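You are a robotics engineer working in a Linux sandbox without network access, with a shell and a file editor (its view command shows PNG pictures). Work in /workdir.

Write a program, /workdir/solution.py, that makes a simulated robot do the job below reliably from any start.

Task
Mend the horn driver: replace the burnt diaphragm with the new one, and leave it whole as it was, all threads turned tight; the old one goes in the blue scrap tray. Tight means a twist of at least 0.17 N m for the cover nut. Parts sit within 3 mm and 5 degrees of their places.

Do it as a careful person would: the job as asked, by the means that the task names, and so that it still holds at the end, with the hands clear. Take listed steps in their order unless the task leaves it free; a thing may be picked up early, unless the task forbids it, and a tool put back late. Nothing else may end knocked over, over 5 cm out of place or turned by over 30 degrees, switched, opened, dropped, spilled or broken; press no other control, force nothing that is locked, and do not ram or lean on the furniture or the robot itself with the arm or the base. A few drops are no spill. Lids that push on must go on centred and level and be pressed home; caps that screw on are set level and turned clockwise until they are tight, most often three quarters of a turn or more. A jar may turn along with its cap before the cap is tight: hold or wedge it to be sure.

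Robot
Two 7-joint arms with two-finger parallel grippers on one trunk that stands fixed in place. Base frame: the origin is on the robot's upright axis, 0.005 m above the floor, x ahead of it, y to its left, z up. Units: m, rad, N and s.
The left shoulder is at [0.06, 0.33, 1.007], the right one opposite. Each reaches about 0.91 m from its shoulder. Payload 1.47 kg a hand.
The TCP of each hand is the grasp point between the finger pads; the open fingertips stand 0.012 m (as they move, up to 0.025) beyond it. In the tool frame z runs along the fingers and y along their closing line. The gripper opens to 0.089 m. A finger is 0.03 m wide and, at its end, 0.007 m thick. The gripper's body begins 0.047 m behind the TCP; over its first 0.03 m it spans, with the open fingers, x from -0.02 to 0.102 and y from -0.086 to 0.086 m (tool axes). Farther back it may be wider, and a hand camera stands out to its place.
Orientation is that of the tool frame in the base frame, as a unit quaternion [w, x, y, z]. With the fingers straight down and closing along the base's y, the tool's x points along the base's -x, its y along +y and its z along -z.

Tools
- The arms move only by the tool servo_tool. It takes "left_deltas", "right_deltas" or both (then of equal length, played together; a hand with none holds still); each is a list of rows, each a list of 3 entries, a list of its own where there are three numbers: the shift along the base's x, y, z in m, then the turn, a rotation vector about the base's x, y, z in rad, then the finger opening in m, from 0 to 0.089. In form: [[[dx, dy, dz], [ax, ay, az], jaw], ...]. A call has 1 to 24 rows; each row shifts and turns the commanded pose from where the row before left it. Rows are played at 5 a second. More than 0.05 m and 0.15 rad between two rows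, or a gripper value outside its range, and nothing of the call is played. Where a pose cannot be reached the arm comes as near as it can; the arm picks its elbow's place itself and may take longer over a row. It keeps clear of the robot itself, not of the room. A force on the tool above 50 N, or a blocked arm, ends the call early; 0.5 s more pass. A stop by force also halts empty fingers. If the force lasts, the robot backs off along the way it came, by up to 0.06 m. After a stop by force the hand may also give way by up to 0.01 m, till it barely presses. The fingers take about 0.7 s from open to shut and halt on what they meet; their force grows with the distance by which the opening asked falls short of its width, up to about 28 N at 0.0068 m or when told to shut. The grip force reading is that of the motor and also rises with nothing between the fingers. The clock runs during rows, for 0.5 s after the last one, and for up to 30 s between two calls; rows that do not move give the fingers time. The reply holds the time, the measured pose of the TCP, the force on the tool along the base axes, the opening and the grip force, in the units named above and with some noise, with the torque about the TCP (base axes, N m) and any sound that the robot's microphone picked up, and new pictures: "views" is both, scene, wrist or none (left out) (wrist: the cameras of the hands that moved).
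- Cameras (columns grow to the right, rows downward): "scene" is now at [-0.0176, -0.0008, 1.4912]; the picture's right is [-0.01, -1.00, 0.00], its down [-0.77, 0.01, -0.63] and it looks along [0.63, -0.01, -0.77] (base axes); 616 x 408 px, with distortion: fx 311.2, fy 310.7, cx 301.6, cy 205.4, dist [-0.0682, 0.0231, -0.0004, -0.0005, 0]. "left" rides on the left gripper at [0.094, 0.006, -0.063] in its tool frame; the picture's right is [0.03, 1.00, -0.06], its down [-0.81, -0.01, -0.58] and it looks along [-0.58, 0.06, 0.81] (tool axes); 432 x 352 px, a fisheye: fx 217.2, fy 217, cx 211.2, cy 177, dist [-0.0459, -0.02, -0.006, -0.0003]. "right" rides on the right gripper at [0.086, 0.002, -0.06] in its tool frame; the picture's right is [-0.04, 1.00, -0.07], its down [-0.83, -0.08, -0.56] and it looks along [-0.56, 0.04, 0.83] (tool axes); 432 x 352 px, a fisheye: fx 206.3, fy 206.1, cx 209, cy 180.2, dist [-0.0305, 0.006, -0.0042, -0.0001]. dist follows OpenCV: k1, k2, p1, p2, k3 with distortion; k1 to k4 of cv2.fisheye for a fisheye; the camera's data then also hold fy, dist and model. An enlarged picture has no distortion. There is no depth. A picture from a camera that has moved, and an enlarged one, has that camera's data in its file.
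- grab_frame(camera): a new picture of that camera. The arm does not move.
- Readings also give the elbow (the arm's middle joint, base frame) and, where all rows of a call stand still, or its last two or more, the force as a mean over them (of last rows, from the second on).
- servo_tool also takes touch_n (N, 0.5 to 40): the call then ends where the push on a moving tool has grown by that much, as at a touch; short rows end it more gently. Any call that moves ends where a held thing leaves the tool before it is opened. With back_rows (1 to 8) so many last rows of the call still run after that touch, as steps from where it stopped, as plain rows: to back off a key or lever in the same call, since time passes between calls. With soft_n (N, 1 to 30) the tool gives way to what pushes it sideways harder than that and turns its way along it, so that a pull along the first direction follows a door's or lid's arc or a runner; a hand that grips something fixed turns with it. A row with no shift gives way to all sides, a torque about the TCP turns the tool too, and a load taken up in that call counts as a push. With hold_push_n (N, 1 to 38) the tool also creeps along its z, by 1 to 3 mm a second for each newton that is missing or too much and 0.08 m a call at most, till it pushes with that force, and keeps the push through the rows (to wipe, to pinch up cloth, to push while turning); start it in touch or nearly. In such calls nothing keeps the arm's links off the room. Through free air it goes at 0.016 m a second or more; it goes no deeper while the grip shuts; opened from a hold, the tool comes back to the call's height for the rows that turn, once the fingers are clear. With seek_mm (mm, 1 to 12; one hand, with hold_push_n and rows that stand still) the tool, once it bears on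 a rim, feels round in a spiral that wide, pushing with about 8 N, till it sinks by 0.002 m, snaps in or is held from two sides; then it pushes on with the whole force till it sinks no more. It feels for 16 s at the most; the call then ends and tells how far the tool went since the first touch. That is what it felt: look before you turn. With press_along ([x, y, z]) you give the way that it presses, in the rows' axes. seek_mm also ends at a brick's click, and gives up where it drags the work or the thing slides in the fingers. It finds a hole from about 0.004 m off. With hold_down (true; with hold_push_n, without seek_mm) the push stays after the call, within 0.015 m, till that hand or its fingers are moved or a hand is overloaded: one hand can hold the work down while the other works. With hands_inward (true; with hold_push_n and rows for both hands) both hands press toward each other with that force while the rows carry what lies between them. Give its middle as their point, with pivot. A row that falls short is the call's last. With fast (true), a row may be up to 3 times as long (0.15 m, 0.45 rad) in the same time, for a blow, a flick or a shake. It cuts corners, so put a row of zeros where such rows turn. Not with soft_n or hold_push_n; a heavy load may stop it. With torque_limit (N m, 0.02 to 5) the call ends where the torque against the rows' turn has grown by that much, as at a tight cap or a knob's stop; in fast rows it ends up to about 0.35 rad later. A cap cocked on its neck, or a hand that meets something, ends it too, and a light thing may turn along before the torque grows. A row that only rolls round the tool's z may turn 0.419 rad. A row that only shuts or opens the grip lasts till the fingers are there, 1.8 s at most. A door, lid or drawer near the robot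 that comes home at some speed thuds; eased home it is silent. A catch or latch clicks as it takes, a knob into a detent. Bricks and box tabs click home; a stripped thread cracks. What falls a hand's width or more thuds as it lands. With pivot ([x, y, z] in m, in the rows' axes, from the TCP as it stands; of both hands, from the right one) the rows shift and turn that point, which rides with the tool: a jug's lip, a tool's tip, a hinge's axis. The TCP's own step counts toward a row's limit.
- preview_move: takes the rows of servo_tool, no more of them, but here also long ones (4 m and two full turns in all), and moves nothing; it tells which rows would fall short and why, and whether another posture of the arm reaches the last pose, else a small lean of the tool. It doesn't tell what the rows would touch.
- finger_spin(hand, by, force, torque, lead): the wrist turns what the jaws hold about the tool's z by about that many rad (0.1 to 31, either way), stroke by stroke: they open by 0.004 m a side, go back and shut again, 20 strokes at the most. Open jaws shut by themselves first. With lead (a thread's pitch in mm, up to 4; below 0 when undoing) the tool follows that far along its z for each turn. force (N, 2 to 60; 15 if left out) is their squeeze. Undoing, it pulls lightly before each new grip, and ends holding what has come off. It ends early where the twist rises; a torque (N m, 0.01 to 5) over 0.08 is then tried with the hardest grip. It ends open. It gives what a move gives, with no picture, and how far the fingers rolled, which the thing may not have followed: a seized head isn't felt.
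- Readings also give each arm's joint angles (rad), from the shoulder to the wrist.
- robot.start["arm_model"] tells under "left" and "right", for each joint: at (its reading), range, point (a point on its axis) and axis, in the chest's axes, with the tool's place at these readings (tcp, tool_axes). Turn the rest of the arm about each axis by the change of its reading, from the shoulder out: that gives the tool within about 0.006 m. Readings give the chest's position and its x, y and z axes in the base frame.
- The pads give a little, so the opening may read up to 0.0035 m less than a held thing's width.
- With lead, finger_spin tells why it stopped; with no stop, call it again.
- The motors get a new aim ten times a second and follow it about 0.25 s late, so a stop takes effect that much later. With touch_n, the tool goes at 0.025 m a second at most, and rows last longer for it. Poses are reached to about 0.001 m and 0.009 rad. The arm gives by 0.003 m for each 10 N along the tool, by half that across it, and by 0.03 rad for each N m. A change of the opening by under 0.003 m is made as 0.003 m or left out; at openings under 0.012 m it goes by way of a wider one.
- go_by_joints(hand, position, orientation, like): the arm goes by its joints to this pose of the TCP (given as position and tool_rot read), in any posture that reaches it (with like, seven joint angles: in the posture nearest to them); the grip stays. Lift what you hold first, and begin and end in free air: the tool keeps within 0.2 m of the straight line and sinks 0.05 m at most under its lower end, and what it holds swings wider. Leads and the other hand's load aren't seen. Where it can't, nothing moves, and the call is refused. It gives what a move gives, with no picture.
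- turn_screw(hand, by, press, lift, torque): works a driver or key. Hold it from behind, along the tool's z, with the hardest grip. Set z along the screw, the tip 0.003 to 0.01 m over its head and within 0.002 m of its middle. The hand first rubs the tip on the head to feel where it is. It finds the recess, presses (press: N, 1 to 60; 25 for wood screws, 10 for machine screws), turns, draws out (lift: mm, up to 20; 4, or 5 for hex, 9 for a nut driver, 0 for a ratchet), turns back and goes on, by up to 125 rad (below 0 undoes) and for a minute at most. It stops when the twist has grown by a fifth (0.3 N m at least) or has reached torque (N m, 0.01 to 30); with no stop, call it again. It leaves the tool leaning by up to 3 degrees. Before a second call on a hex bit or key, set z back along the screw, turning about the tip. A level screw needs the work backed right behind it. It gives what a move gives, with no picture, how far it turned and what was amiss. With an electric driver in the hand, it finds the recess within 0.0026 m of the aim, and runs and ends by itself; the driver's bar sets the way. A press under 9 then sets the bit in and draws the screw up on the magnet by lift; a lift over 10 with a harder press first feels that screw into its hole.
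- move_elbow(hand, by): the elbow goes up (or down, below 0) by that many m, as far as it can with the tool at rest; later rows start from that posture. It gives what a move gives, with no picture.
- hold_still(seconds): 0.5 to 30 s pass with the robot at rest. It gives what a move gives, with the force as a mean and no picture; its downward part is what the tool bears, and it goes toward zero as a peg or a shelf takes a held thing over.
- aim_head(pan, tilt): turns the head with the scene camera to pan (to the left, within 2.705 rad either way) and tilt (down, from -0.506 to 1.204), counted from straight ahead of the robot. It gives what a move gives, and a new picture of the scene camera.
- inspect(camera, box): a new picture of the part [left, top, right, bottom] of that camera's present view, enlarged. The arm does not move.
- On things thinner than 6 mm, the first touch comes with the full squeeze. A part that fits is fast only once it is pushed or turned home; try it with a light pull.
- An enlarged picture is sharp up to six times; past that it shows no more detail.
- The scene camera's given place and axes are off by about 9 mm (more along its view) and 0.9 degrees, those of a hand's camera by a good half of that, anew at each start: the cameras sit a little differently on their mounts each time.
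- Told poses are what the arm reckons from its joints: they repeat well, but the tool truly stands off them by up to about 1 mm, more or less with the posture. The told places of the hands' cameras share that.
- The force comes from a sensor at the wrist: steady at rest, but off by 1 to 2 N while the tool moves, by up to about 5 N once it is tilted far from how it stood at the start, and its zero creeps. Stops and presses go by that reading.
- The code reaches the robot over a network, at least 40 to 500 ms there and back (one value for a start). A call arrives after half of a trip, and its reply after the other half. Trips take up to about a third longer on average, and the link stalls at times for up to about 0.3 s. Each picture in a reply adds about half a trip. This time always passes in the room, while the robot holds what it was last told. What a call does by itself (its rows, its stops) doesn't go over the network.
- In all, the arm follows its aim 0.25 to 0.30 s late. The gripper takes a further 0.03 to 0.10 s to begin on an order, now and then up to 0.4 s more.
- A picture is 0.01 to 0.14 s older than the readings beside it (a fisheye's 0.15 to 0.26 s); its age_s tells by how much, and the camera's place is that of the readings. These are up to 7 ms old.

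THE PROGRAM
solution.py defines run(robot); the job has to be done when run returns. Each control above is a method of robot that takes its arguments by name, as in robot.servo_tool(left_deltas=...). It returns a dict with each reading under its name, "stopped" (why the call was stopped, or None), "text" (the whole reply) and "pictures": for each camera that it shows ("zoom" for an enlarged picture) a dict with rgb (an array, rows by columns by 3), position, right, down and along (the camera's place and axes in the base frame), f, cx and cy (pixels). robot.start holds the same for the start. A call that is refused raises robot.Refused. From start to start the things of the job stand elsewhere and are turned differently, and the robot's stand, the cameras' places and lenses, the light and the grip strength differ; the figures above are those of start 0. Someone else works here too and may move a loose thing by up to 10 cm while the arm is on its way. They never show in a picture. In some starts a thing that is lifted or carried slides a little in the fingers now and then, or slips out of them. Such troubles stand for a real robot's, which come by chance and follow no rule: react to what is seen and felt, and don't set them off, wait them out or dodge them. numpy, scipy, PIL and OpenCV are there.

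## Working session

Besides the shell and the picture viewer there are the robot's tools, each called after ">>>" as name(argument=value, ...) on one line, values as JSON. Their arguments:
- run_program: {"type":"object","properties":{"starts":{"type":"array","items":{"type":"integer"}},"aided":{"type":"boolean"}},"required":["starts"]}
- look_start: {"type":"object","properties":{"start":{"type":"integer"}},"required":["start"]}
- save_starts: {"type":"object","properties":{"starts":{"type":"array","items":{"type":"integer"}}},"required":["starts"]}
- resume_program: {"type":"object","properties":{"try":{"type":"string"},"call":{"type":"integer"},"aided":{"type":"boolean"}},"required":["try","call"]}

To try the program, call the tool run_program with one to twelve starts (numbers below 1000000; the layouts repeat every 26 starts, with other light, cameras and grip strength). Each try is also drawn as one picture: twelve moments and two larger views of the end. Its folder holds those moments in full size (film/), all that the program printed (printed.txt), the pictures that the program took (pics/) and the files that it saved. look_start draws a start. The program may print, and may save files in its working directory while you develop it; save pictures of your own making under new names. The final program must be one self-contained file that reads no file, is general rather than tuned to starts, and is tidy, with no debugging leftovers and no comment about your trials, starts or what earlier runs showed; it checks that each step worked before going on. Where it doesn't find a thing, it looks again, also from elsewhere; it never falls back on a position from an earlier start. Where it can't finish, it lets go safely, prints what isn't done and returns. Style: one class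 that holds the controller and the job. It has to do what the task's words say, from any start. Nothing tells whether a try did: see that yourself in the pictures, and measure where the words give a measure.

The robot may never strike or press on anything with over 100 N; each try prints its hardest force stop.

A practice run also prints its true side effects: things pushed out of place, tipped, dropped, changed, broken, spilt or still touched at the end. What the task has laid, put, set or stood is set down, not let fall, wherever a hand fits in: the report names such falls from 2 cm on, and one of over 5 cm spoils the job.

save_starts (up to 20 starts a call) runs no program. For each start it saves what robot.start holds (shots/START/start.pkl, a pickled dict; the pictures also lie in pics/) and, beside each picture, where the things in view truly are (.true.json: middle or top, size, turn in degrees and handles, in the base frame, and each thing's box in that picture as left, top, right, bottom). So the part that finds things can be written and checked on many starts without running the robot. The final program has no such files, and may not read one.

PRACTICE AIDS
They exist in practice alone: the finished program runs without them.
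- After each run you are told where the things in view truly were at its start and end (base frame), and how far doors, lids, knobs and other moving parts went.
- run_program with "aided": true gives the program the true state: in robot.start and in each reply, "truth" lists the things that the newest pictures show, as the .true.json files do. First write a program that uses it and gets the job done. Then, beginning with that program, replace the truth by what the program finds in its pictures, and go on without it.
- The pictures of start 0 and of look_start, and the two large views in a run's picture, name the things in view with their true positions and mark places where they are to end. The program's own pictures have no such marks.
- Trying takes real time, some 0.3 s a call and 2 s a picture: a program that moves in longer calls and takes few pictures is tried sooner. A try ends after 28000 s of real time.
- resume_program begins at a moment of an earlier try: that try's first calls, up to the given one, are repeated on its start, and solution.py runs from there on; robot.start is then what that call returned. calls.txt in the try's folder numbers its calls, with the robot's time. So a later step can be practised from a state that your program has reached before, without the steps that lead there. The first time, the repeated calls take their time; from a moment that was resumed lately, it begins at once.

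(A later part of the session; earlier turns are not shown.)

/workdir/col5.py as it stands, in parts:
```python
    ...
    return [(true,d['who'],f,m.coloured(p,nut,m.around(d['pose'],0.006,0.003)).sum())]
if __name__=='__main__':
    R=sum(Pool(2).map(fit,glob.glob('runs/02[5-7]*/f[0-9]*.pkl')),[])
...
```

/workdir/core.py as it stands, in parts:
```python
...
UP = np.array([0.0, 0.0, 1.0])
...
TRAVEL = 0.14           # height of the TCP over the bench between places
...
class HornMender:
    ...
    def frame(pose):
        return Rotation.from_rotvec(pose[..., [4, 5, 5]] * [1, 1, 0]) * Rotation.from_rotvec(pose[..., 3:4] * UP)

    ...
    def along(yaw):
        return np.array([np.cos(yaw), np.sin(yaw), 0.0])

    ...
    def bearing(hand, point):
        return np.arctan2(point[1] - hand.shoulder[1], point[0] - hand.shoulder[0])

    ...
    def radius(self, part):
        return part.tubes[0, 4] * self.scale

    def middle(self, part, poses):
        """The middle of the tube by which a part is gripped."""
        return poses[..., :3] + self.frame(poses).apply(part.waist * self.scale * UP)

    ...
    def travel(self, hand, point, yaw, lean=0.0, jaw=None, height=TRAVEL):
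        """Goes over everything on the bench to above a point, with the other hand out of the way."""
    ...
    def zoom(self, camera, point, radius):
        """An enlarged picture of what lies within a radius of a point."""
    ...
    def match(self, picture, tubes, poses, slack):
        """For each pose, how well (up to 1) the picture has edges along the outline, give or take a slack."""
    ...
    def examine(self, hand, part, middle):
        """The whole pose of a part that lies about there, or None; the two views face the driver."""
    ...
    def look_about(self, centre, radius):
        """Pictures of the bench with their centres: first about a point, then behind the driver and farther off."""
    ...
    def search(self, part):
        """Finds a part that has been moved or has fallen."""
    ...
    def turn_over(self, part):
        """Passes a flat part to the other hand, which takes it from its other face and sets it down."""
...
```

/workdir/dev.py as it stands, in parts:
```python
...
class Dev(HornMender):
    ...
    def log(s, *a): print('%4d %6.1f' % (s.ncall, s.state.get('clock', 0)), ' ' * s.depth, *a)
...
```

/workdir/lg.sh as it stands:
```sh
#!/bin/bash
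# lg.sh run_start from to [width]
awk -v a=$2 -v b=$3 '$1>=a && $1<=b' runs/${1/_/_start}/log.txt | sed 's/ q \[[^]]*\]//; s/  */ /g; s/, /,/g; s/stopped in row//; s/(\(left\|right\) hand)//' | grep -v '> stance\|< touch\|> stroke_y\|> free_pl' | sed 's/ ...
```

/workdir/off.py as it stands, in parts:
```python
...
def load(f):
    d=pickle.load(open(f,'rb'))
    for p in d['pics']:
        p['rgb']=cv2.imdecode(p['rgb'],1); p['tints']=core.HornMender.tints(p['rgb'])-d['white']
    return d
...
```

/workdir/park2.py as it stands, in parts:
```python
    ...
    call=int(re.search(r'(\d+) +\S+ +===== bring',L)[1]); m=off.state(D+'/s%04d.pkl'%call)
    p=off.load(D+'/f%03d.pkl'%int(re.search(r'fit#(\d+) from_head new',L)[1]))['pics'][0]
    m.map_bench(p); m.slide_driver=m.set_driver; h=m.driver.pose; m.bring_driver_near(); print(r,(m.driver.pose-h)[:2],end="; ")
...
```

>>> resume_program(try="033_start80", call=209, aided=true)

```text
start 80: the program ran to its end; ended at 623 s after 39 calls; force stops 0; side effects: none; picture: runs/035_start80/film.png
truly, at the start (base frame, m): horn driver magnet middle [0.648, 0.217, 0.792], turned -121.0 degrees; new diaphragm middle [0.598, 0.066, 0.762], turned 151.0 degrees; throat cover middle [0.648, 0.217, 0.825], turned -121.0 degrees; cover nut middle [0.691, 0.191, 0.827], turned -121.0 degrees; cover nut middle [0.649, 0.268, 0.827], turned -121.0 degrees; cover nut middle [0.604, 0.193, 0.827], turned -121.0 degrees; blue scrap tray top [0.661, -0.078, 0.759], turned -64.0 degrees; blue scrap tray middle [0.661, -0.078, 0.765], turned -64.0 degrees; brown capacitor middle [0.774, -0.037, 0.771], turned -111.0 degrees; black capacitor middle [0.797, -0.102, 0.768], turned -27.0 degrees
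truly, at the end (base frame, m): horn driver magnet middle [0.647, 0.217, 0.792], turned -122.0 degrees; new diaphragm middle [0.646, 0.217, 0.805], turned -147.0 degrees; spacer ring middle [0.596, 0.061, 0.758], turned 169.0 degrees; throat cover middle [0.57, 0.43, 0.767], turned -122.0 degrees; cover nut middle [0.641, 0.34, 0.763], turned 78.0 degrees; cover nut middle [0.67, 0.391, 0.763], turned 71.0 degrees; cover nut middle [0.736, 0.14, 0.763], turned -57.0 degrees; burnt diaphragm middle [0.661, -0.079, 0.766], turned -79.0 degrees; blue scrap tray top [0.661, -0.078, 0.759], turned -64.0 degrees
truly, parts that move: supply volts knob turns from -135 (shut) to 135 (open) degrees: -135 at the start, -135 to -135 on the way, -135 at the end; supply power switch turns from -11 (shut) to 11 (open) degrees: -11 at the start, -11 to -11 on the way, -11 at the end; red iron switch turns from -11 (shut) to 11 (open) degrees: -11 at the start, -11 to -11 on the way, -11 at the end
Not done: fit the spacer ring, fit the cover, tighten nut 1, tighten nut 2, tighten nut 3, put the driver back in its pl
```

```bash
cd /workdir && grep -v "> stance\|^ *\[\|^  *namesp" runs/035_start80/log.txt | sed 's/  */ /g; s/, /,/g; s/ M \[[^]]*\]//' | cut -c1-190 | head -60; ls runs/035_start80/pics | tail
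```

```text
 0 518.5 > pick left spacer ring
 0 518.5 < stance ((0.01876898204586282),(-2.1289916593234253),0.0)
 1 524.0 . l 23 {} [0.7093,0.0714,0.8938] F [-0.1,0.1,1.3] w 0.0629 0.1 q [0.237,1.012,0.354,0.749,-0.3,1.422,-1.656] 
 2 529.3 . l 5 {'touch_n': 6} [0.7116,0.0703,0.7909] F [0.1,-0.1,1.2] w 0.0629 0.1 q [0.218,1.091,0.339,0.908,-0.321,1.192,-1.63] 
 3 529.3 fit#1 sight spacer ring (0,1) [0.7113 0.0705 0.7544 4.1582 0. 0. ] score 0.84 err [-0.7 -0.5 -0.6] tilt 0
 4 531.2 . l 3 {} [0.7116,0.0703,0.791] F [-0.1,0.0,1.1] w 0.0629 0.2 q [0.218,1.091,0.339,0.908,-0.321,1.192,-1.63] 
 5 533.3 . l 7 {'touch_n': 6} [0.712,0.0707,0.7786] F [-0.1,-0.2,1.3] w 0.0629 0.0 q [0.218,1.11,0.335,0.908,-0.323,1.173,-1.63] 
 6 534.9 . l 3 {} [0.7115,0.0705,0.7788] F [-0.1,-0.1,1.2] w 0.0503 27.5 q [0.218,1.107,0.335,0.913,-0.323,1.171,-1.63] 
 7 536.8 . l 6 {'touch_n': 14} [0.7113,0.0705,0.8035] F [-0.2,-0.1,1.1] w 0.0503 27.7 q [0.218,1.073,0.34,0.901,-0.318,1.215,-1.634] 
 8 538.3 . l 3 {} [0.7088,0.071,0.8943] F [0.1,0.0,1.4] w 0.0503 27.8 q [0.241,1.011,0.349,0.749,-0.295,1.422,-1.656] 
 9 542.9 . l 19 {} [0.62,0.1002,0.9538] F [0.0,-0.4,1.0] w 0.0503 28.2 q [0.356,0.476,0.044,1.44,-0.019,1.227,0.394] 
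 10 548.4 . l 24 {} [0.62,0.0214,0.9536] F [0.3,0.6,0.7] w 0.0503 27.8 q [-0.241,0.717,0.466,1.726,1.45,1.271,-2.224] 
 11 549.4 . l 1 {} [0.6201,0.0215,0.9538] F [0.2,0.5,0.8] w 0.0503 27.9 q [-0.241,0.716,0.466,1.726,1.45,1.271,-2.224] 
 13 556.5 . r 15 {} [0.6193,-0.0845,0.9543] F [1.3,-1.8,-0.9] w 0.067 0.0 q [-0.262,0.674,0.328,1.751,1.431,1.426,-0.824] 
 14 560.4 . r 4 {'touch_n': 6} [0.6192,-0.0178,0.9547] F [0.9,-2.0,-0.5] w 0.067 0.0 q [-0.169,0.695,0.38,1.73,1.503,1.309,-0.829] 
 15 562.4 . r 3 {} [0.6193,-0.0176,0.9544] F [0.7,-2.6,-0.6] w 0.0496 27.3 q [-0.168,0.695,0.38,1.73,1.503,1.309,-0.829] 
 17 564.3 . l 3 {} [0.6198,0.0215,0.9543] F [0.4,0.4,0.9] w 0.0659 0.1 q [-0.241,0.716,0.468,1.728,1.45,1.271,-2.224] 
 18 566.1 . l 5 {} [0.6198,0.1262,0.9544] F [0.1,0.3,0.8] w 0.0659 0.0 q [-0.394,0.691,0.396,1.744,1.337,1.447,-2.206] 
 18 566.1 > put_down right
 18 566.1 > free_place spacer ring 
 18 566.1 < free_place [0.595 0.06 0.7544]
 18 566.1 < stance ((0.0003968573644930844),(-1.1102230246251565e-16),(0.0))
 19 571.5 . l 23 {} [0.5679,0.1453,1.0064] F [0.2,-0.4,1.1] w 0.0659 0.1 q [-0.093,0.243,0.499,1.658,-0.117,1.271,0.424] 
 21 576.9 . r 15 {} [0.5946,0.0609,0.8951] F [1.2,-0.9,-1.1] w 0.0492 27.6 q [0.7,0.747,-0.108,1.178,0.077,1.216,0.592] 
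 22 581.8 . r 3 {'touch_n': 4.0} [0.5946,0.0617,0.7911] F [1.0,-0.6,-1.0] w 0.0492 28.7 q [0.695,0.86,-0.094,1.286,0.084,0.993,0.585] 
 22 581.8 > touch_down right 0.7788
 23 585.8 . r 19 {'touch_n': 3.0} [0.5947,0.0613,0.7781] F [1.4,-0.9,-0.3] w 0.0492 27.6 q [0.695,0.881,-0.093,1.29,0.084,0.97,0.585] stopped in row 16 (right hand): the force on the tool ch
 23 585.8 < touch_down -0.000700685630663167
 24 587.1 . r 2 {} [0.5947,0.0613,0.7781] F [1.2,-0.8,-0.7] w 0.0585 0.1 q [0.695,0.881,-0.093,1.292,0.084,0.97,0.585] 
 25 588.7 . r 4 {} [0.5949,0.0614,0.8078] F [1.2,-0.4,-1.3] w 0.0585 0.0 q [0.695,0.838,-0.093,1.278,0.08,1.026,0.588] 
 25 588.7 > search spacer ring
 26 590.2 . r 3 {} [0.5943,0.0607,0.8941] F [1.2,-0.8,-0.7] w 0.0585 0.1 q [0.691,0.745,-0.094,1.183,0.068,1.213,0.595] 
 27 592.7 . r 5 {} [0.4965,-0.011,1.0064] F [1.0,-0.7,-0.8] w 0.0585 0.0 q [0.723,0.216,-0.103,1.662,0.023,1.264,0.613] 
 30 600.4 . l 4 {} [0.6118,0.0506,0.9947] F [0.0,0.3,1.0] w 0.0888 0.0 q [0.464,0.52,0.007,1.257,-0.003,1.363,0.003] 
 31 600.4 fit#2 search spacer ring (0,1) [0.5952 0.0609 0.7544 0.0128 0. 0. ] score 0.97 err [-0.8 -0.1 -0.6] tilt 180
 31 600.4 > examine left spacer ring [0.5952 0.0609 0.758 ]
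 32 603.4 . l 7 {} [0.6061,0.0422,0.9048] F [-0.3,-0.2,0.7] w 0.0888 0.1 q [0.408,0.552,0.098,1.468,-0.051,1.121,-0.475] 
 34 607.6 . l 16 {} [0.576,0.0529,0.9055] F [-0.2,-0.2,0.9] w 0.0888 0.1 q [0.15,0.475,0.419,1.628,-0.208,1.084,-2.164] 
 35 607.6 fit#3 examine spacer ring (0,1,2,4,5) [0.5948 0.0614 0.7539 0.0128 0.0087 0.0009] score 0.84 err [-1.2 0.4 -1.1] tilt 180
 35 607.6 < examine [0.5948 0.0614 0.7539 0.0128 0.0087 0.0009]
 35 607.6 ===== fit the spacer ring
 35 607.6 ===== let go
 35 607.6 > make_safe
 36 614.8 . l 2 {} [0.5761,0.0528,0.9054] F [-0.2,-0.1,0.9] w 0.0888 0.0 q [0.15,0.475,0.419,1.628,-0.208,1.084,-2.162] 
 37 616.3 . l 4 {} [0.5763,0.0523,0.935] F [0.0,0.0,0.8] w 0.0888 0.0 q [0.147,0.449,0.428,1.58,-0.194,1.157,-2.173] 
 37 616.3 ===== clear the hands
 38 618.4 . l 3 {} [0.5364,0.073,1.0068] F [-0.2,0.1,1.0] w 0.0888 0.1 q [0.093,0.244,0.456,1.648,-0.108,1.276,-2.22] 
 39 622.9 ===== clear the hands
Not done: fit the spacer ring,fit the cover,tighten nut 1,tighten nut 2,tighten nut 3,put the driver back in its place,see that the burnt diaphragm is still in the tray
254_zoom.json
254_zoom.png
268_zoom.json
268_zoom.png
284_zoom.json
284_zoom.png
286_zoom.json
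286_zoom.png
288_zoom.json
288_zoom.png
```

```bash
cd /workdir && cat core.py dev.py > solution.py && cat >> solution.py <<'EOF'
RESUME=('033_start80/s0184.pkl','fit the new','''
s.turn_over(s.new)
pics=[]
g=s.look_about(s.new.pose[:3],0.165)
pics+=[next(g)[0],next(g)[0]]
h=s.main; m=s.middle(s.new,s.new.pose); b=s.bearing(h,m)
for yaw in (b+0.9,b-0.9):
    s.travel(h, m + 0.02 * s.along(yaw), yaw, jaw=0.089, height=TRAVEL + 0.01)
    pics.append(s.zoom(h, s.new.pose[:3], s.radius(s.new) + 0.035))
for p in pics: p.pop('raw')
pickle.dump((pics,s.truth,s.new.pose),open('flip.pkl','wb'))
s.examine(h,s.new,m)
''')
STOP_AFTER='fit the new'
EOF
```

```text
(no output)
```

>>> resume_program(try="033_start80", call=184, aided=true)

```text
start 80: the program ran to its end; ended at 590 s after 51 calls; force stops 0; side effects: none; picture: runs/036_start80/film.png
truly, at the start (base frame, m): horn driver magnet middle [0.648, 0.217, 0.792], turned -121.0 degrees; new diaphragm middle [0.598, 0.066, 0.762], turned 151.0 degrees; throat cover middle [0.648, 0.217, 0.825], turned -121.0 degrees; cover nut middle [0.691, 0.191, 0.827], turned -121.0 degrees; cover nut middle [0.649, 0.268, 0.827], turned -121.0 degrees; cover nut middle [0.604, 0.193, 0.827], turned -121.0 degrees; blue scrap tray top [0.661, -0.078, 0.759], turned -64.0 degrees; blue scrap tray middle [0.661, -0.078, 0.765], turned -64.0 degrees; brown capacitor middle [0.774, -0.037, 0.771], turned -111.0 degrees; black capacitor middle [0.797, -0.102, 0.768], turned -27.0 degrees
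truly, at the end (base frame, m): horn driver magnet middle [0.647, 0.217, 0.792], turned -122.0 degrees; new diaphragm middle [0.615, 0.054, 0.762], turned -105.0 degrees; spacer ring middle [0.712, 0.071, 0.758], turned 149.0 degrees; throat cover middle [0.57, 0.43, 0.767], turned -122.0 degrees; cover nut middle [0.641, 0.34, 0.763], turned 78.0 degrees; cover nut middle [0.67, 0.391, 0.763], turned 71.0 degrees; cover nut middle [0.736, 0.14, 0.763], turned -57.0 degrees; burnt diaphragm middle [0.661, -0.079, 0.766], turned -79.0 degrees; blue scrap tray top [0.661, -0.078, 0.759], turned -64.0 degrees
truly, parts that move: supply volts knob turns from -135 (shut) to 135 (open) degrees: -135 at the start, -135 to -135 on the way, -135 at the end; supply power switch turns from -11 (shut) to 11 (open) degrees: -11 at the start, -11 to -11 on the way, -11 at the end; red iron switch turns from -11 (shut) to 11 (open) degrees: -11 at the start, -11 to -11 on the way, -11 at the end
Not done: fit the new diaphragm, fit the spacer ring, fit the cover, tighten nut 1, tighten nut 2, tighten nut 3, put th
```

```bash
cd /workdir && grep "fit#\|touch_down\|examine" runs/036_start80/log.txt | cut -c1-170; python3 - <<'EOF'
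import pickle, cv2, numpy as np
ims=[]
pics,truth,pose=pickle.load(open('runs/036_start80/flip.pkl','rb'))
for p in pics:
    im=p['rgb'][...,::-1]
    h,w=im.shape[:2]; s=480/max(h,w); im=cv2.resize(im,None,fx=s,fy=s,interpolation=cv2.INTER_CUBIC)
    c=np.zeros((480,480,3),np.uint8); c[:im.shape[0],:im.shape[1]]=im; ims.append(c)
print([t for t in truth if 'new' in t['name']])
cv2.imwrite('m.png',np.vstack([np.hstack(ims[:2]),np.hstack(ims[2:])]))
EOF
```

```text
   3  483.4   fit#1 sight new diaphragm (0, 1) [0.5971 0.0657 0.7544 0.     0.     0.    ] score 0.70 err [-0.9 -0.3 -0.6] tilt 0
  25  537.9   > touch_down right 0.7787
  26  541.2   < touch_down 0.003702325940765916
  43  570.1  > examine left new diaphragm [0.6157 0.0542 0.759 ]
  47  576.6   fit#2 examine new diaphragm (0, 1, 2, 4, 5) [ 0.6144  0.0535  0.7598  0.5991  0.0662 -0.0161] score 0.72 err [-0.6 -0.5  4.8] tilt 180
  47  576.6  < examine [ 0.6144  0.0535  0.7598  0.5991  0.0662 -0.0161]
[{'name': 'new diaphragm', 'centre': [0.615, 0.054, 0.762], 'size': [0.05, 0.05, 0.014], 'yaw': -105.0, 'tilt': 180, 'foot_top_z': [0.755, 0.769]}]
```

View /workdir/m.png

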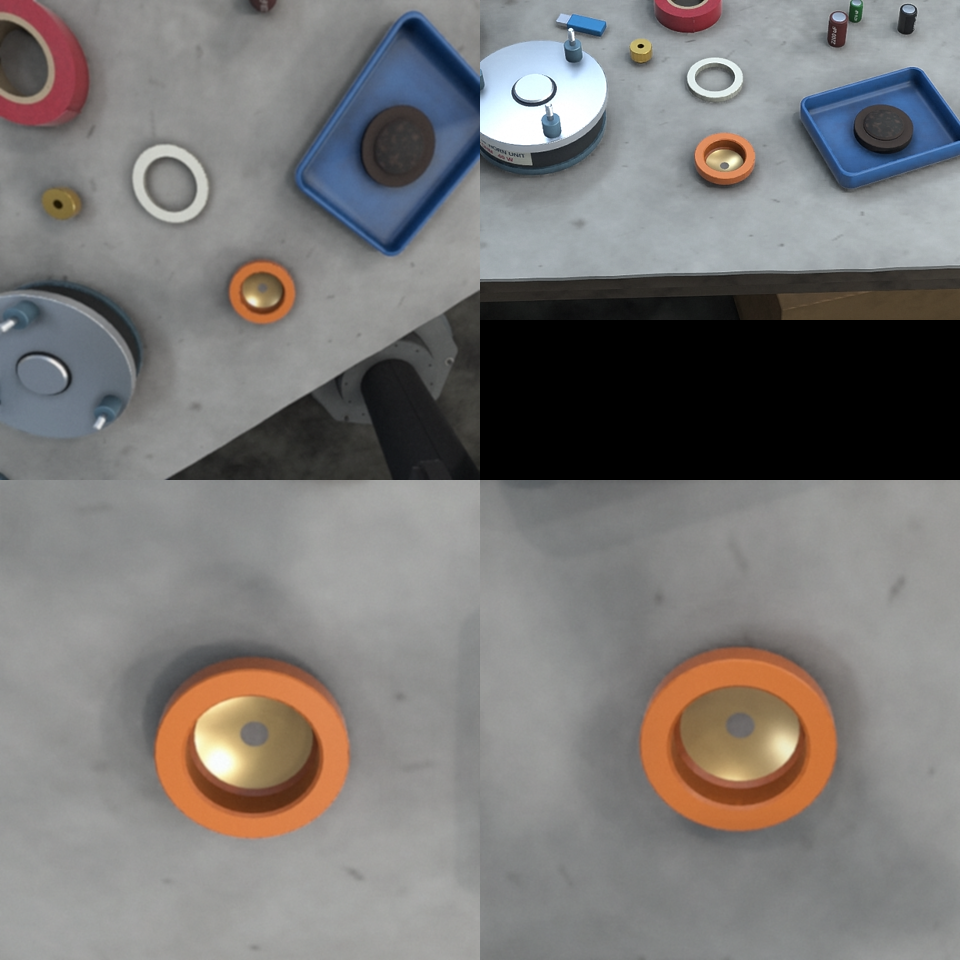

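```bash
cd /workdir && cat > fl.py <<'EOF'
import pickle, glob, cv2, numpy as np, sys, re
from core import *
s=object.__new__(HornMender)
def load(f):
    d=pickle.load(open(f,'rb'))
    for p in d['pics']: p['rgb']=cv2.imdecode(p['rgb'],1)
    return d
def cases():
    out=[]
    for lg in sorted(glob.glob('runs/0[2-9][0-9]_*/log.txt')):
        if int(lg[5:8])<23: continue
        for l in open(lg):
            m=re.search(r'fit#(\d+) examine (spacer ring|new diaphragm) .*score ([\d.]+).*',l)
            if m and float(m[3])>0.35: out.append((lg.replace('log.txt','f%03d.pkl'%int(m[1])),m[2],l.split('tilt')[-1].strip()[:5]))
    return out
if __name__=='__main__':
  ims=[]
  for f in ['runs/033_start83/f075.pkl','runs/033_start83/f079.pkl','runs/035_start80/f003.pkl','runs/036_start80/f002.pkl']+[c[0] for c in cases() if 'new' in c[1]][:2]:
    d=load(f); s.scale=d['scale']
    rs=np.arange(0.013,0.0275,0.0002); zs=np.arange(0.014,-0.004,-0.0004)
    M=np.zeros((len(zs),len(rs)))
    for p in d['pics']:
        for j,r in enumerate(rs):
            poses=np.array([np.r_[d['pose'][:3]+s.frame(d['pose']).apply(z*UP*s.scale),d['pose'][3:]] for z in zs])
            M[:,j]+=s.match(p,np.array([(0,0,0,0,0,r)]),poses,0.0002)/2
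    im=cv2.resize(np.uint8(np.clip(M,0,1)*255),None,fx=5,fy=10,interpolation=cv2.INTER_NEAREST); im=cv2.applyColorMap(im,cv2.COLORMAP_VIRIDIS)
    for r in range(14,28,2): cv2.putText(im,str(r),(int((r-13)*25)-8,440),0,0.4,(255,255,255))
    for z in range(-2,14,2): cv2.putText(im,str(z),(2,int((14-z)*25)+9),0,0.4,(255,255,255))
    cv2.putText(im,f[5:],(40,14),0,0.45,(255,255,255)); ims.append(im)
  cv2.imwrite('m.png',np.vstack([np.hstack(ims[:3]),np.hstack(ims[3:])]))
  print(len(cases()))
EOF
python3 fl.py
```

```text
15
```

View /workdir/m.png

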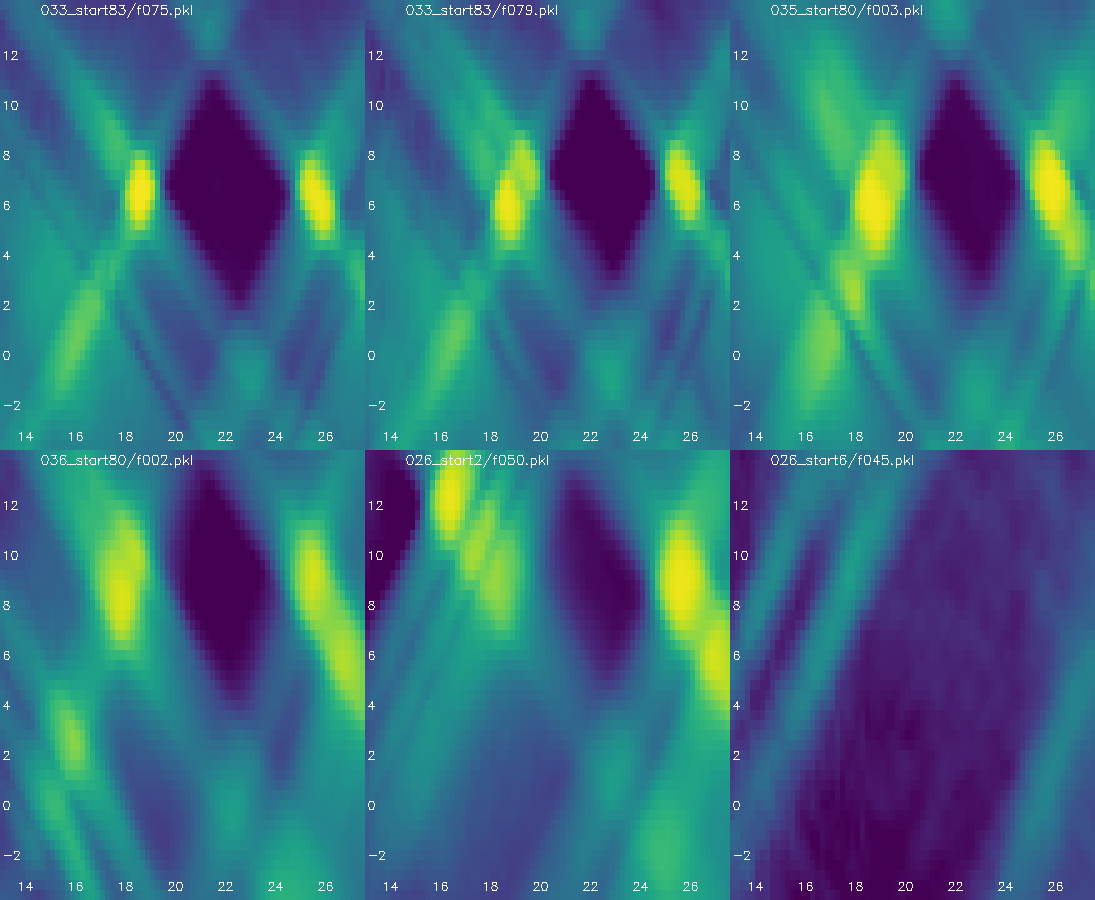

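```bash
cd /workdir && cat > fl2.py <<'EOF'
from fl import *
from multiprocessing import Pool
def cases():
    out=[]
    for lg in sorted(glob.glob('runs/0[2-9][0-9]_*/log.txt')):
        if int(lg[5:8])<22: continue
        for l in open(lg):
            m=re.search(r'fit#(\d+) (examine|sight) (spacer ring|new diaphragm) .*score ([\d.]+).*',l)
            if m and float(m[4])>0.35: out.append((lg.replace('log.txt','f%03d.pkl'%int(m[1])),m[2],m[3],l.split('tilt')[-1].strip()[:5]))
    return out
C={'spacer ring':[(0.0196,0.0071),(0.0180,0.0071),(0.0186,0.0071),(0.0198,0.0071)],'new diaphragm':[(0.016,0.0026),(0.0164,0.0124)]}
def one(c):
    d=load(c[0]); s.scale=d['scale']
    return [np.mean([s.match(p,np.array([(0,0,z,z,0,r)]),d['pose'][None],0.0002) for p in d['pics']]) for r,z in C[c[2]]]+[d['score']]
cs=cases(); R=Pool(4).map(one,cs)
np.set_printoptions(precision=2,suppress=True)
for c,r in zip(cs,R):
    if c[1]=='examine' or c[3]=='180': print(c[0][5:],*c[1:],np.array(r))
for n in C:
    X=np.array([r for c,r in zip(cs,R) if c[1]=='sight' and c[2]==n and c[3]!='180'])
    print(n,len(X)); print(np.percentile(np.c_[X,X[:,0]-X[:,1]],[0,5,50,95,99,100],axis=0))
EOF
python3 fl2.py
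```

```text
026_start2/f050.pkl examine new diaphragm 0 [0.48 0.97 0.73]
026_start6/f045.pkl examine new diaphragm 0 [0.27 0.41 0.37]
026_start6/f047.pkl examine new diaphragm 0 [0.22 0.4  0.36]
026_start6/f053.pkl examine new diaphragm 0 [0.44 0.96 0.69]
027_start32/f045.pkl examine new diaphragm 0 [0.5  0.98 0.71]
028_start55/f044.pkl examine new diaphragm 0 [0.49 0.94 0.71]
028_start57/f047.pkl examine new diaphragm 0 [0.46 0.94 0.75]
033_start83/f045.pkl examine spacer ring 178   [0.18 0.8  0.98 0.04 0.73]
033_start83/f048.pkl examine spacer ring 0 [0.07 0.74 0.99 0.01 0.72]
033_start83/f060.pkl examine new diaphragm 0 [0.46 0.68 0.64]
033_start83/f073.pkl examine spacer ring 19 [0.05 0.72 0.97 0.   0.74]
033_start83/f075.pkl examine spacer ring 0 [0.08 0.74 0.98 0.01 0.7 ]
033_start83/f079.pkl examine spacer ring 180 [0.88 0.66 0.9  0.8  0.69]
033_start83/f081.pkl sight spacer ring 180 [0.45 0.39 0.53 0.17 0.53]
035_start80/f003.pkl examine spacer ring 180 [0.88 0.78 0.97 0.83 0.84]
036_start80/f002.pkl examine new diaphragm 180 [0.81 0.63 0.72]
spacer ring 131
[[-0.07  0.41  0.59 -0.07  0.52 -0.97]
 [-0.05  0.55  0.85 -0.06  0.57 -0.79]
 [ 0.02  0.66  0.97  0.    0.73 -0.65]
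 [ 0.11  0.8   0.99  0.05  0.82 -0.5 ]
 [ 0.16  0.92  0.99  0.08  0.84 -0.4 ]
 [ 0.17  0.93  0.99  0.1   0.85 -0.32]]
new diaphragm 69
[[-0.1   0.53  0.53 -0.89]
 [ 0.01  0.74  0.59 -0.87]
 [ 0.14  0.92  0.68 -0.75]
 [ 0.33  0.95  0.78 -0.52]
 [ 0.38  0.96  0.81 -0.26]
 [ 0.39  0.96  0.81 -0.19]]
```

```bash
cd /workdir && n=$(grep "fit#44 " runs/033_start83/log.txt | awk '{print $1}'); ./lg.sh 033_83 $((n-22)) $((n+32)) 170 | grep -v "^ *\[" | grep -v "stance\|check_dr" | cut -c1-150; grep SETBACK runs/033_start83/log.txt | cut -c1-120
```

```text
 152 359.4 . l 2 {} [0.6597,0.2802,0.8997] F [-0.2,0.3,-0.4] w 0.0424 0.0 
 153 361.8 . l 9 {} [0.6188,0.0399,0.9199] F [-0.1,0.1,-0.1] w 0.0888 0.0 
 154 361.8 > pick left spacer ring
 155 364.1 . l 3 {} [0.6492,0.0463,0.9] F [0.1,0.1,0.1] w 0.0628 0.1 
 156 366.6 . l 3 {'touch_n': 6} [0.6491,0.0465,0.8635] F [0.2,0.3,0.4] w 0.0628 0.0 
 157 366.6 fit#41 sight spacer ring (0,1) [0.6498 0.0463 0.8126 0.17 0. 0. ] score 0.76 
 158 368.0 . l 3 {} [0.6492,0.0464,0.8636] F [0.3,0.3,0.4] w 0.0628 0.1 
 159 370.8 . l 11 {'touch_n': 6} [0.6494,0.0461,0.837] F [0.0,0.1,0.1] w 0.0628 0.0 
 160 372.2 . l 3 {} [0.6495,0.0461,0.8372] F [-0.1,0.4,0.2] w 0.0516 27.8 
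 161 374.1 . l 6 {'touch_n': 14} [0.6494,0.046,0.8619] F [0.3,0.1,0.0] w 0.0516 28.0 
 161 374.1 > put_down left 
 161 374.1 < free_place [ 0.56 -0.12 0.7602]
 162 375.7 . l 1 {} [0.6493,0.0473,0.8992] F [0.3,0.1,0.3] w 0.0516 28.0 
 163 378.4 . l 7 {} [0.5601,-0.1202,0.9001] F [0.3,0.1,0.1] w 0.0516 28.1 
 164 383.2 . l 3 {'touch_n': 4.0} [0.5606,-0.1207,0.7977] F [-0.1,0.0,2.3] w 0.0516 27.7 
 164 383.2 > touch_down left 0.7848
 165 385.4 . l 19 {'touch_n': 3.0} [0.5605,-0.1207,0.792] F [0.4,-0.2,1.2] w 0.0516 27.4  8 : the force on the tool changed by as much
 165 385.4 > sight_held left
 166 385.4 fit#42 sight_held spacer ring (0,1,2,4,5) [ 0.5635 -0.1186 0.771 0.17 0.0021 -0.0401] score 0.25 
 166 385.4 < sight_held False
 167 386.9 . l 2 {} [0.5605,-0.1206,0.7919] F [0.3,0.0,0.1] w 0.0604 0.1 
 168 388.2 . l 4 {} [0.5601,-0.1203,0.8222] F [0.1,0.2,-0.1] w 0.0604 0.0 
 169 388.2 fit#43 sight spacer ring (0,1) [ 0.5555 -0.1222 0.7602 0.17 0. 0. ] score 0.24 
 169 388.2 > make_safe
 170 389.7 . l 2 {} [0.5601,-0.1202,0.8221] F [0.4,0.2,0.3] w 0.0691 0.1 
 171 391.1 . l 4 {} [0.5606,-0.1205,0.8517] F [-0.1,0.0,0.2] w 0.0691 0.1 
 171 391.1 > search spacer ring
 172 392.2 . l 2 {} [0.5604,-0.12,0.8995] F [0.1,0.1,-0.4] w 0.0691 0.1 
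 173 394.6 . l 9 {} [0.556,-0.116,1.0] F [0.1,-0.2,0.6] w 0.0888 0.0 
 174 394.6 fit#44 search spacer ring (0,1) [ 0.5582 -0.1195 0.7602 0.17 0. 0. ] score 0.92 
 174 394.6 > examine left spacer ring [ 0.5582 -0.1195 0.7639]
 175 396.9 . l 6 {} [0.5663,-0.138,0.91] F [0.4,0.2,0.3] w 0.0888 0.2 
 177 400.8 . l 16 {} [0.5383,-0.1226,0.9101] F [0.2,0.2,0.4] w 0.0888 0.1 
 178 400.8 fit#45 examine spacer ring (0,1,2,4,5) [ 0.5621 -0.1203 0.7674 0.17 0.115 -0.2542] score 0.73 
 178 400.8 < examine [ 0.5621 -0.1203 0.7674 0.17 0.115 -0.2542]
 178 400.8 > pick left spacer ring
 179 409.3 . l 5 {} [0.5563,-0.123,0.9004] F [0.2,0.1,0.2] w 0.0628 0.1 
 180 414.1 . l 5 {'touch_n': 6} [0.5566,-0.1229,0.8032] F [-0.2,-0.1,0.2] w 0.0628 0.1 
 181 415.3 . l 3 {} [0.5567,-0.1229,0.8033] F [0.0,0.0,0.6] w 0.0628 0.1 
 182 417.3 . l 7 {'touch_n': 6} [0.5565,-0.1232,0.7911] F [0.1,0.2,0.2] w 0.0628 0.1 
 183 418.7 . l 3 {} [0.5566,-0.1233,0.7913] F [0.2,0.1,0.3] w 0.0499 27.6 
 184 420.5 . l 6 {'touch_n': 14} [0.5566,-0.1229,0.8163] F [0.2,0.1,0.1] w 0.0499 27.7 
 184 420.5 > put_down left 
 184 420.5 < free_place [ 0.56 -0.12 0.7602]
 185 421.7 . l 3 {} [0.5564,-0.1223,0.8996] F [0.3,0.1,0.0] w 0.0499 28.0 
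 186 423.1 . l 4 {} [0.5599,-0.1206,0.9002] F [0.2,-0.2,0.2] w 0.0499 28.0 
 187 427.8 . l 3 {'touch_n': 4.0} [0.5601,-0.1204,0.7973] F [0.2,-0.3,1.5] w 0.0499 28.6 
 187 427.8 > touch_down left 0.7849
 188 429.0 . l 19 {'touch_n': 3.0} [0.5603,-0.1204,0.7969] F [0.1,0.3,0.1] w 0.0499 28.2  3 : the force on the tool changed by as much
 188 429.0 > sight_held left
 189 429.0 fit#46 sight_held spacer ring (0,1,2,4,5) [ 0.5604 -0.1202 0.7722 0.1685 0.0245 -0.0612] score 0.69 
 189 429.0 < sight_held True
 189 429.0 < free_place [0.6 0.165 0.7602]
 190 430.6 . l 3 {} [0.5598,-0.1203,0.9011] F [-0.4,0.5,0.3] w 0.0499 28.0 
 191 433.2 . l 10 {} [0.6009,0.1657,0.9001] F [0.3,-0.3,0.2] w 0.0499 28.2 
 192 437.9 . l 3 {'touch_n': 4.0} [0.6012,0.1655,0.7968] F [0.0,-0.1,0.4] w 0.0499 28.1 
 192 437.9 > touch_down left 0.7849
 193 441.7 . l 20 {'touch_n': 3.0} [0.6015,0.1658,0.785] F [0.1,0.2,0.5] w 0.0499 27.9  16 : the force on the tool changed by as muc
 194 442.9 . l 2 {} [0.6015,0.1658,0.785] F [0.1,-0.1,0.1] w 0.0592 0.1 
 195 444.2 . l 4 {} [0.601,0.1653,0.8152] F [0.3,0.3,0.1] w 0.0592 0.1 
 195 444.2 > search spacer ring
 196 445.4 . l 3 {} [0.6007,0.1659,0.9007] F [0.1,0.4,0.0] w 0.0592 0.0 
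 197 449.8 . l 19 {} [0.6198,0.16,1.0001] F [0.1,0.4,0.3] w 0.0888 0.0 
 198 449.8 fit#47 search spacer ring (0,1) [0.6007 0.1651 0.7602 0.4327 0. 0. ] score 0.90 err [-0.3 1.1 0.2] tilt 0
 198 449.8 > examine left spacer ring [0.6007 0.1651 0.7639]
 199 455.3 . l 22 {} [0.5889,0.1808,0.9102] F [0.4,0.1,0.3] w 0.0888 0.1 
 201 459.1 . l 16 {} [0.6189,0.173,0.91] F [0.6,-0.2,0.4] w 0.0888 0.1 
 202 459.1 fit#48 examine spacer ring (0,1,2,4,5) [0.6005 0.1649 0.7606 0.4327 0.0029 0.003 ] score 0.72 err [-0.5 0.9 0.6] tilt 0
 202 459.1 < examine [0.6005 0.1649 0.7606 0.4327 0.0029 0.003 ]
 202 459.1 ===== scrap the burnt diaphragm
 203 466.9 . l 6 {} [0.6217,0.0352,0.9207] F [0.1,0.3,0.0] w 0.0888 0.0 
 204 466.9 > pick left burnt diaphragm
 205 469.3 . l 4 {} [0.6496,0.0467,0.9004] F [0.3,0.1,0.5] w 0.0628 0.1 
 206 471.8 . l 3 {'touch_n': 6} [0.6497,0.0468,0.8638] F [0.2,0.0,0.4] w 0.0628 0.0 
 263  572.0   SETBACK pick RuntimeError('the new diaphragm is not where it was')
 350  697.6   SETBACK lower_onto_seat RuntimeError('the new diaphragm does not go onto its seat')
 397  775.5   SETBACK lower_onto_seat RuntimeError('the spacer ring slipped out of the fingers')
 436  861.3   SETBACK lower_onto_seat RuntimeError('the spacer ring slipped out of the fingers')
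```

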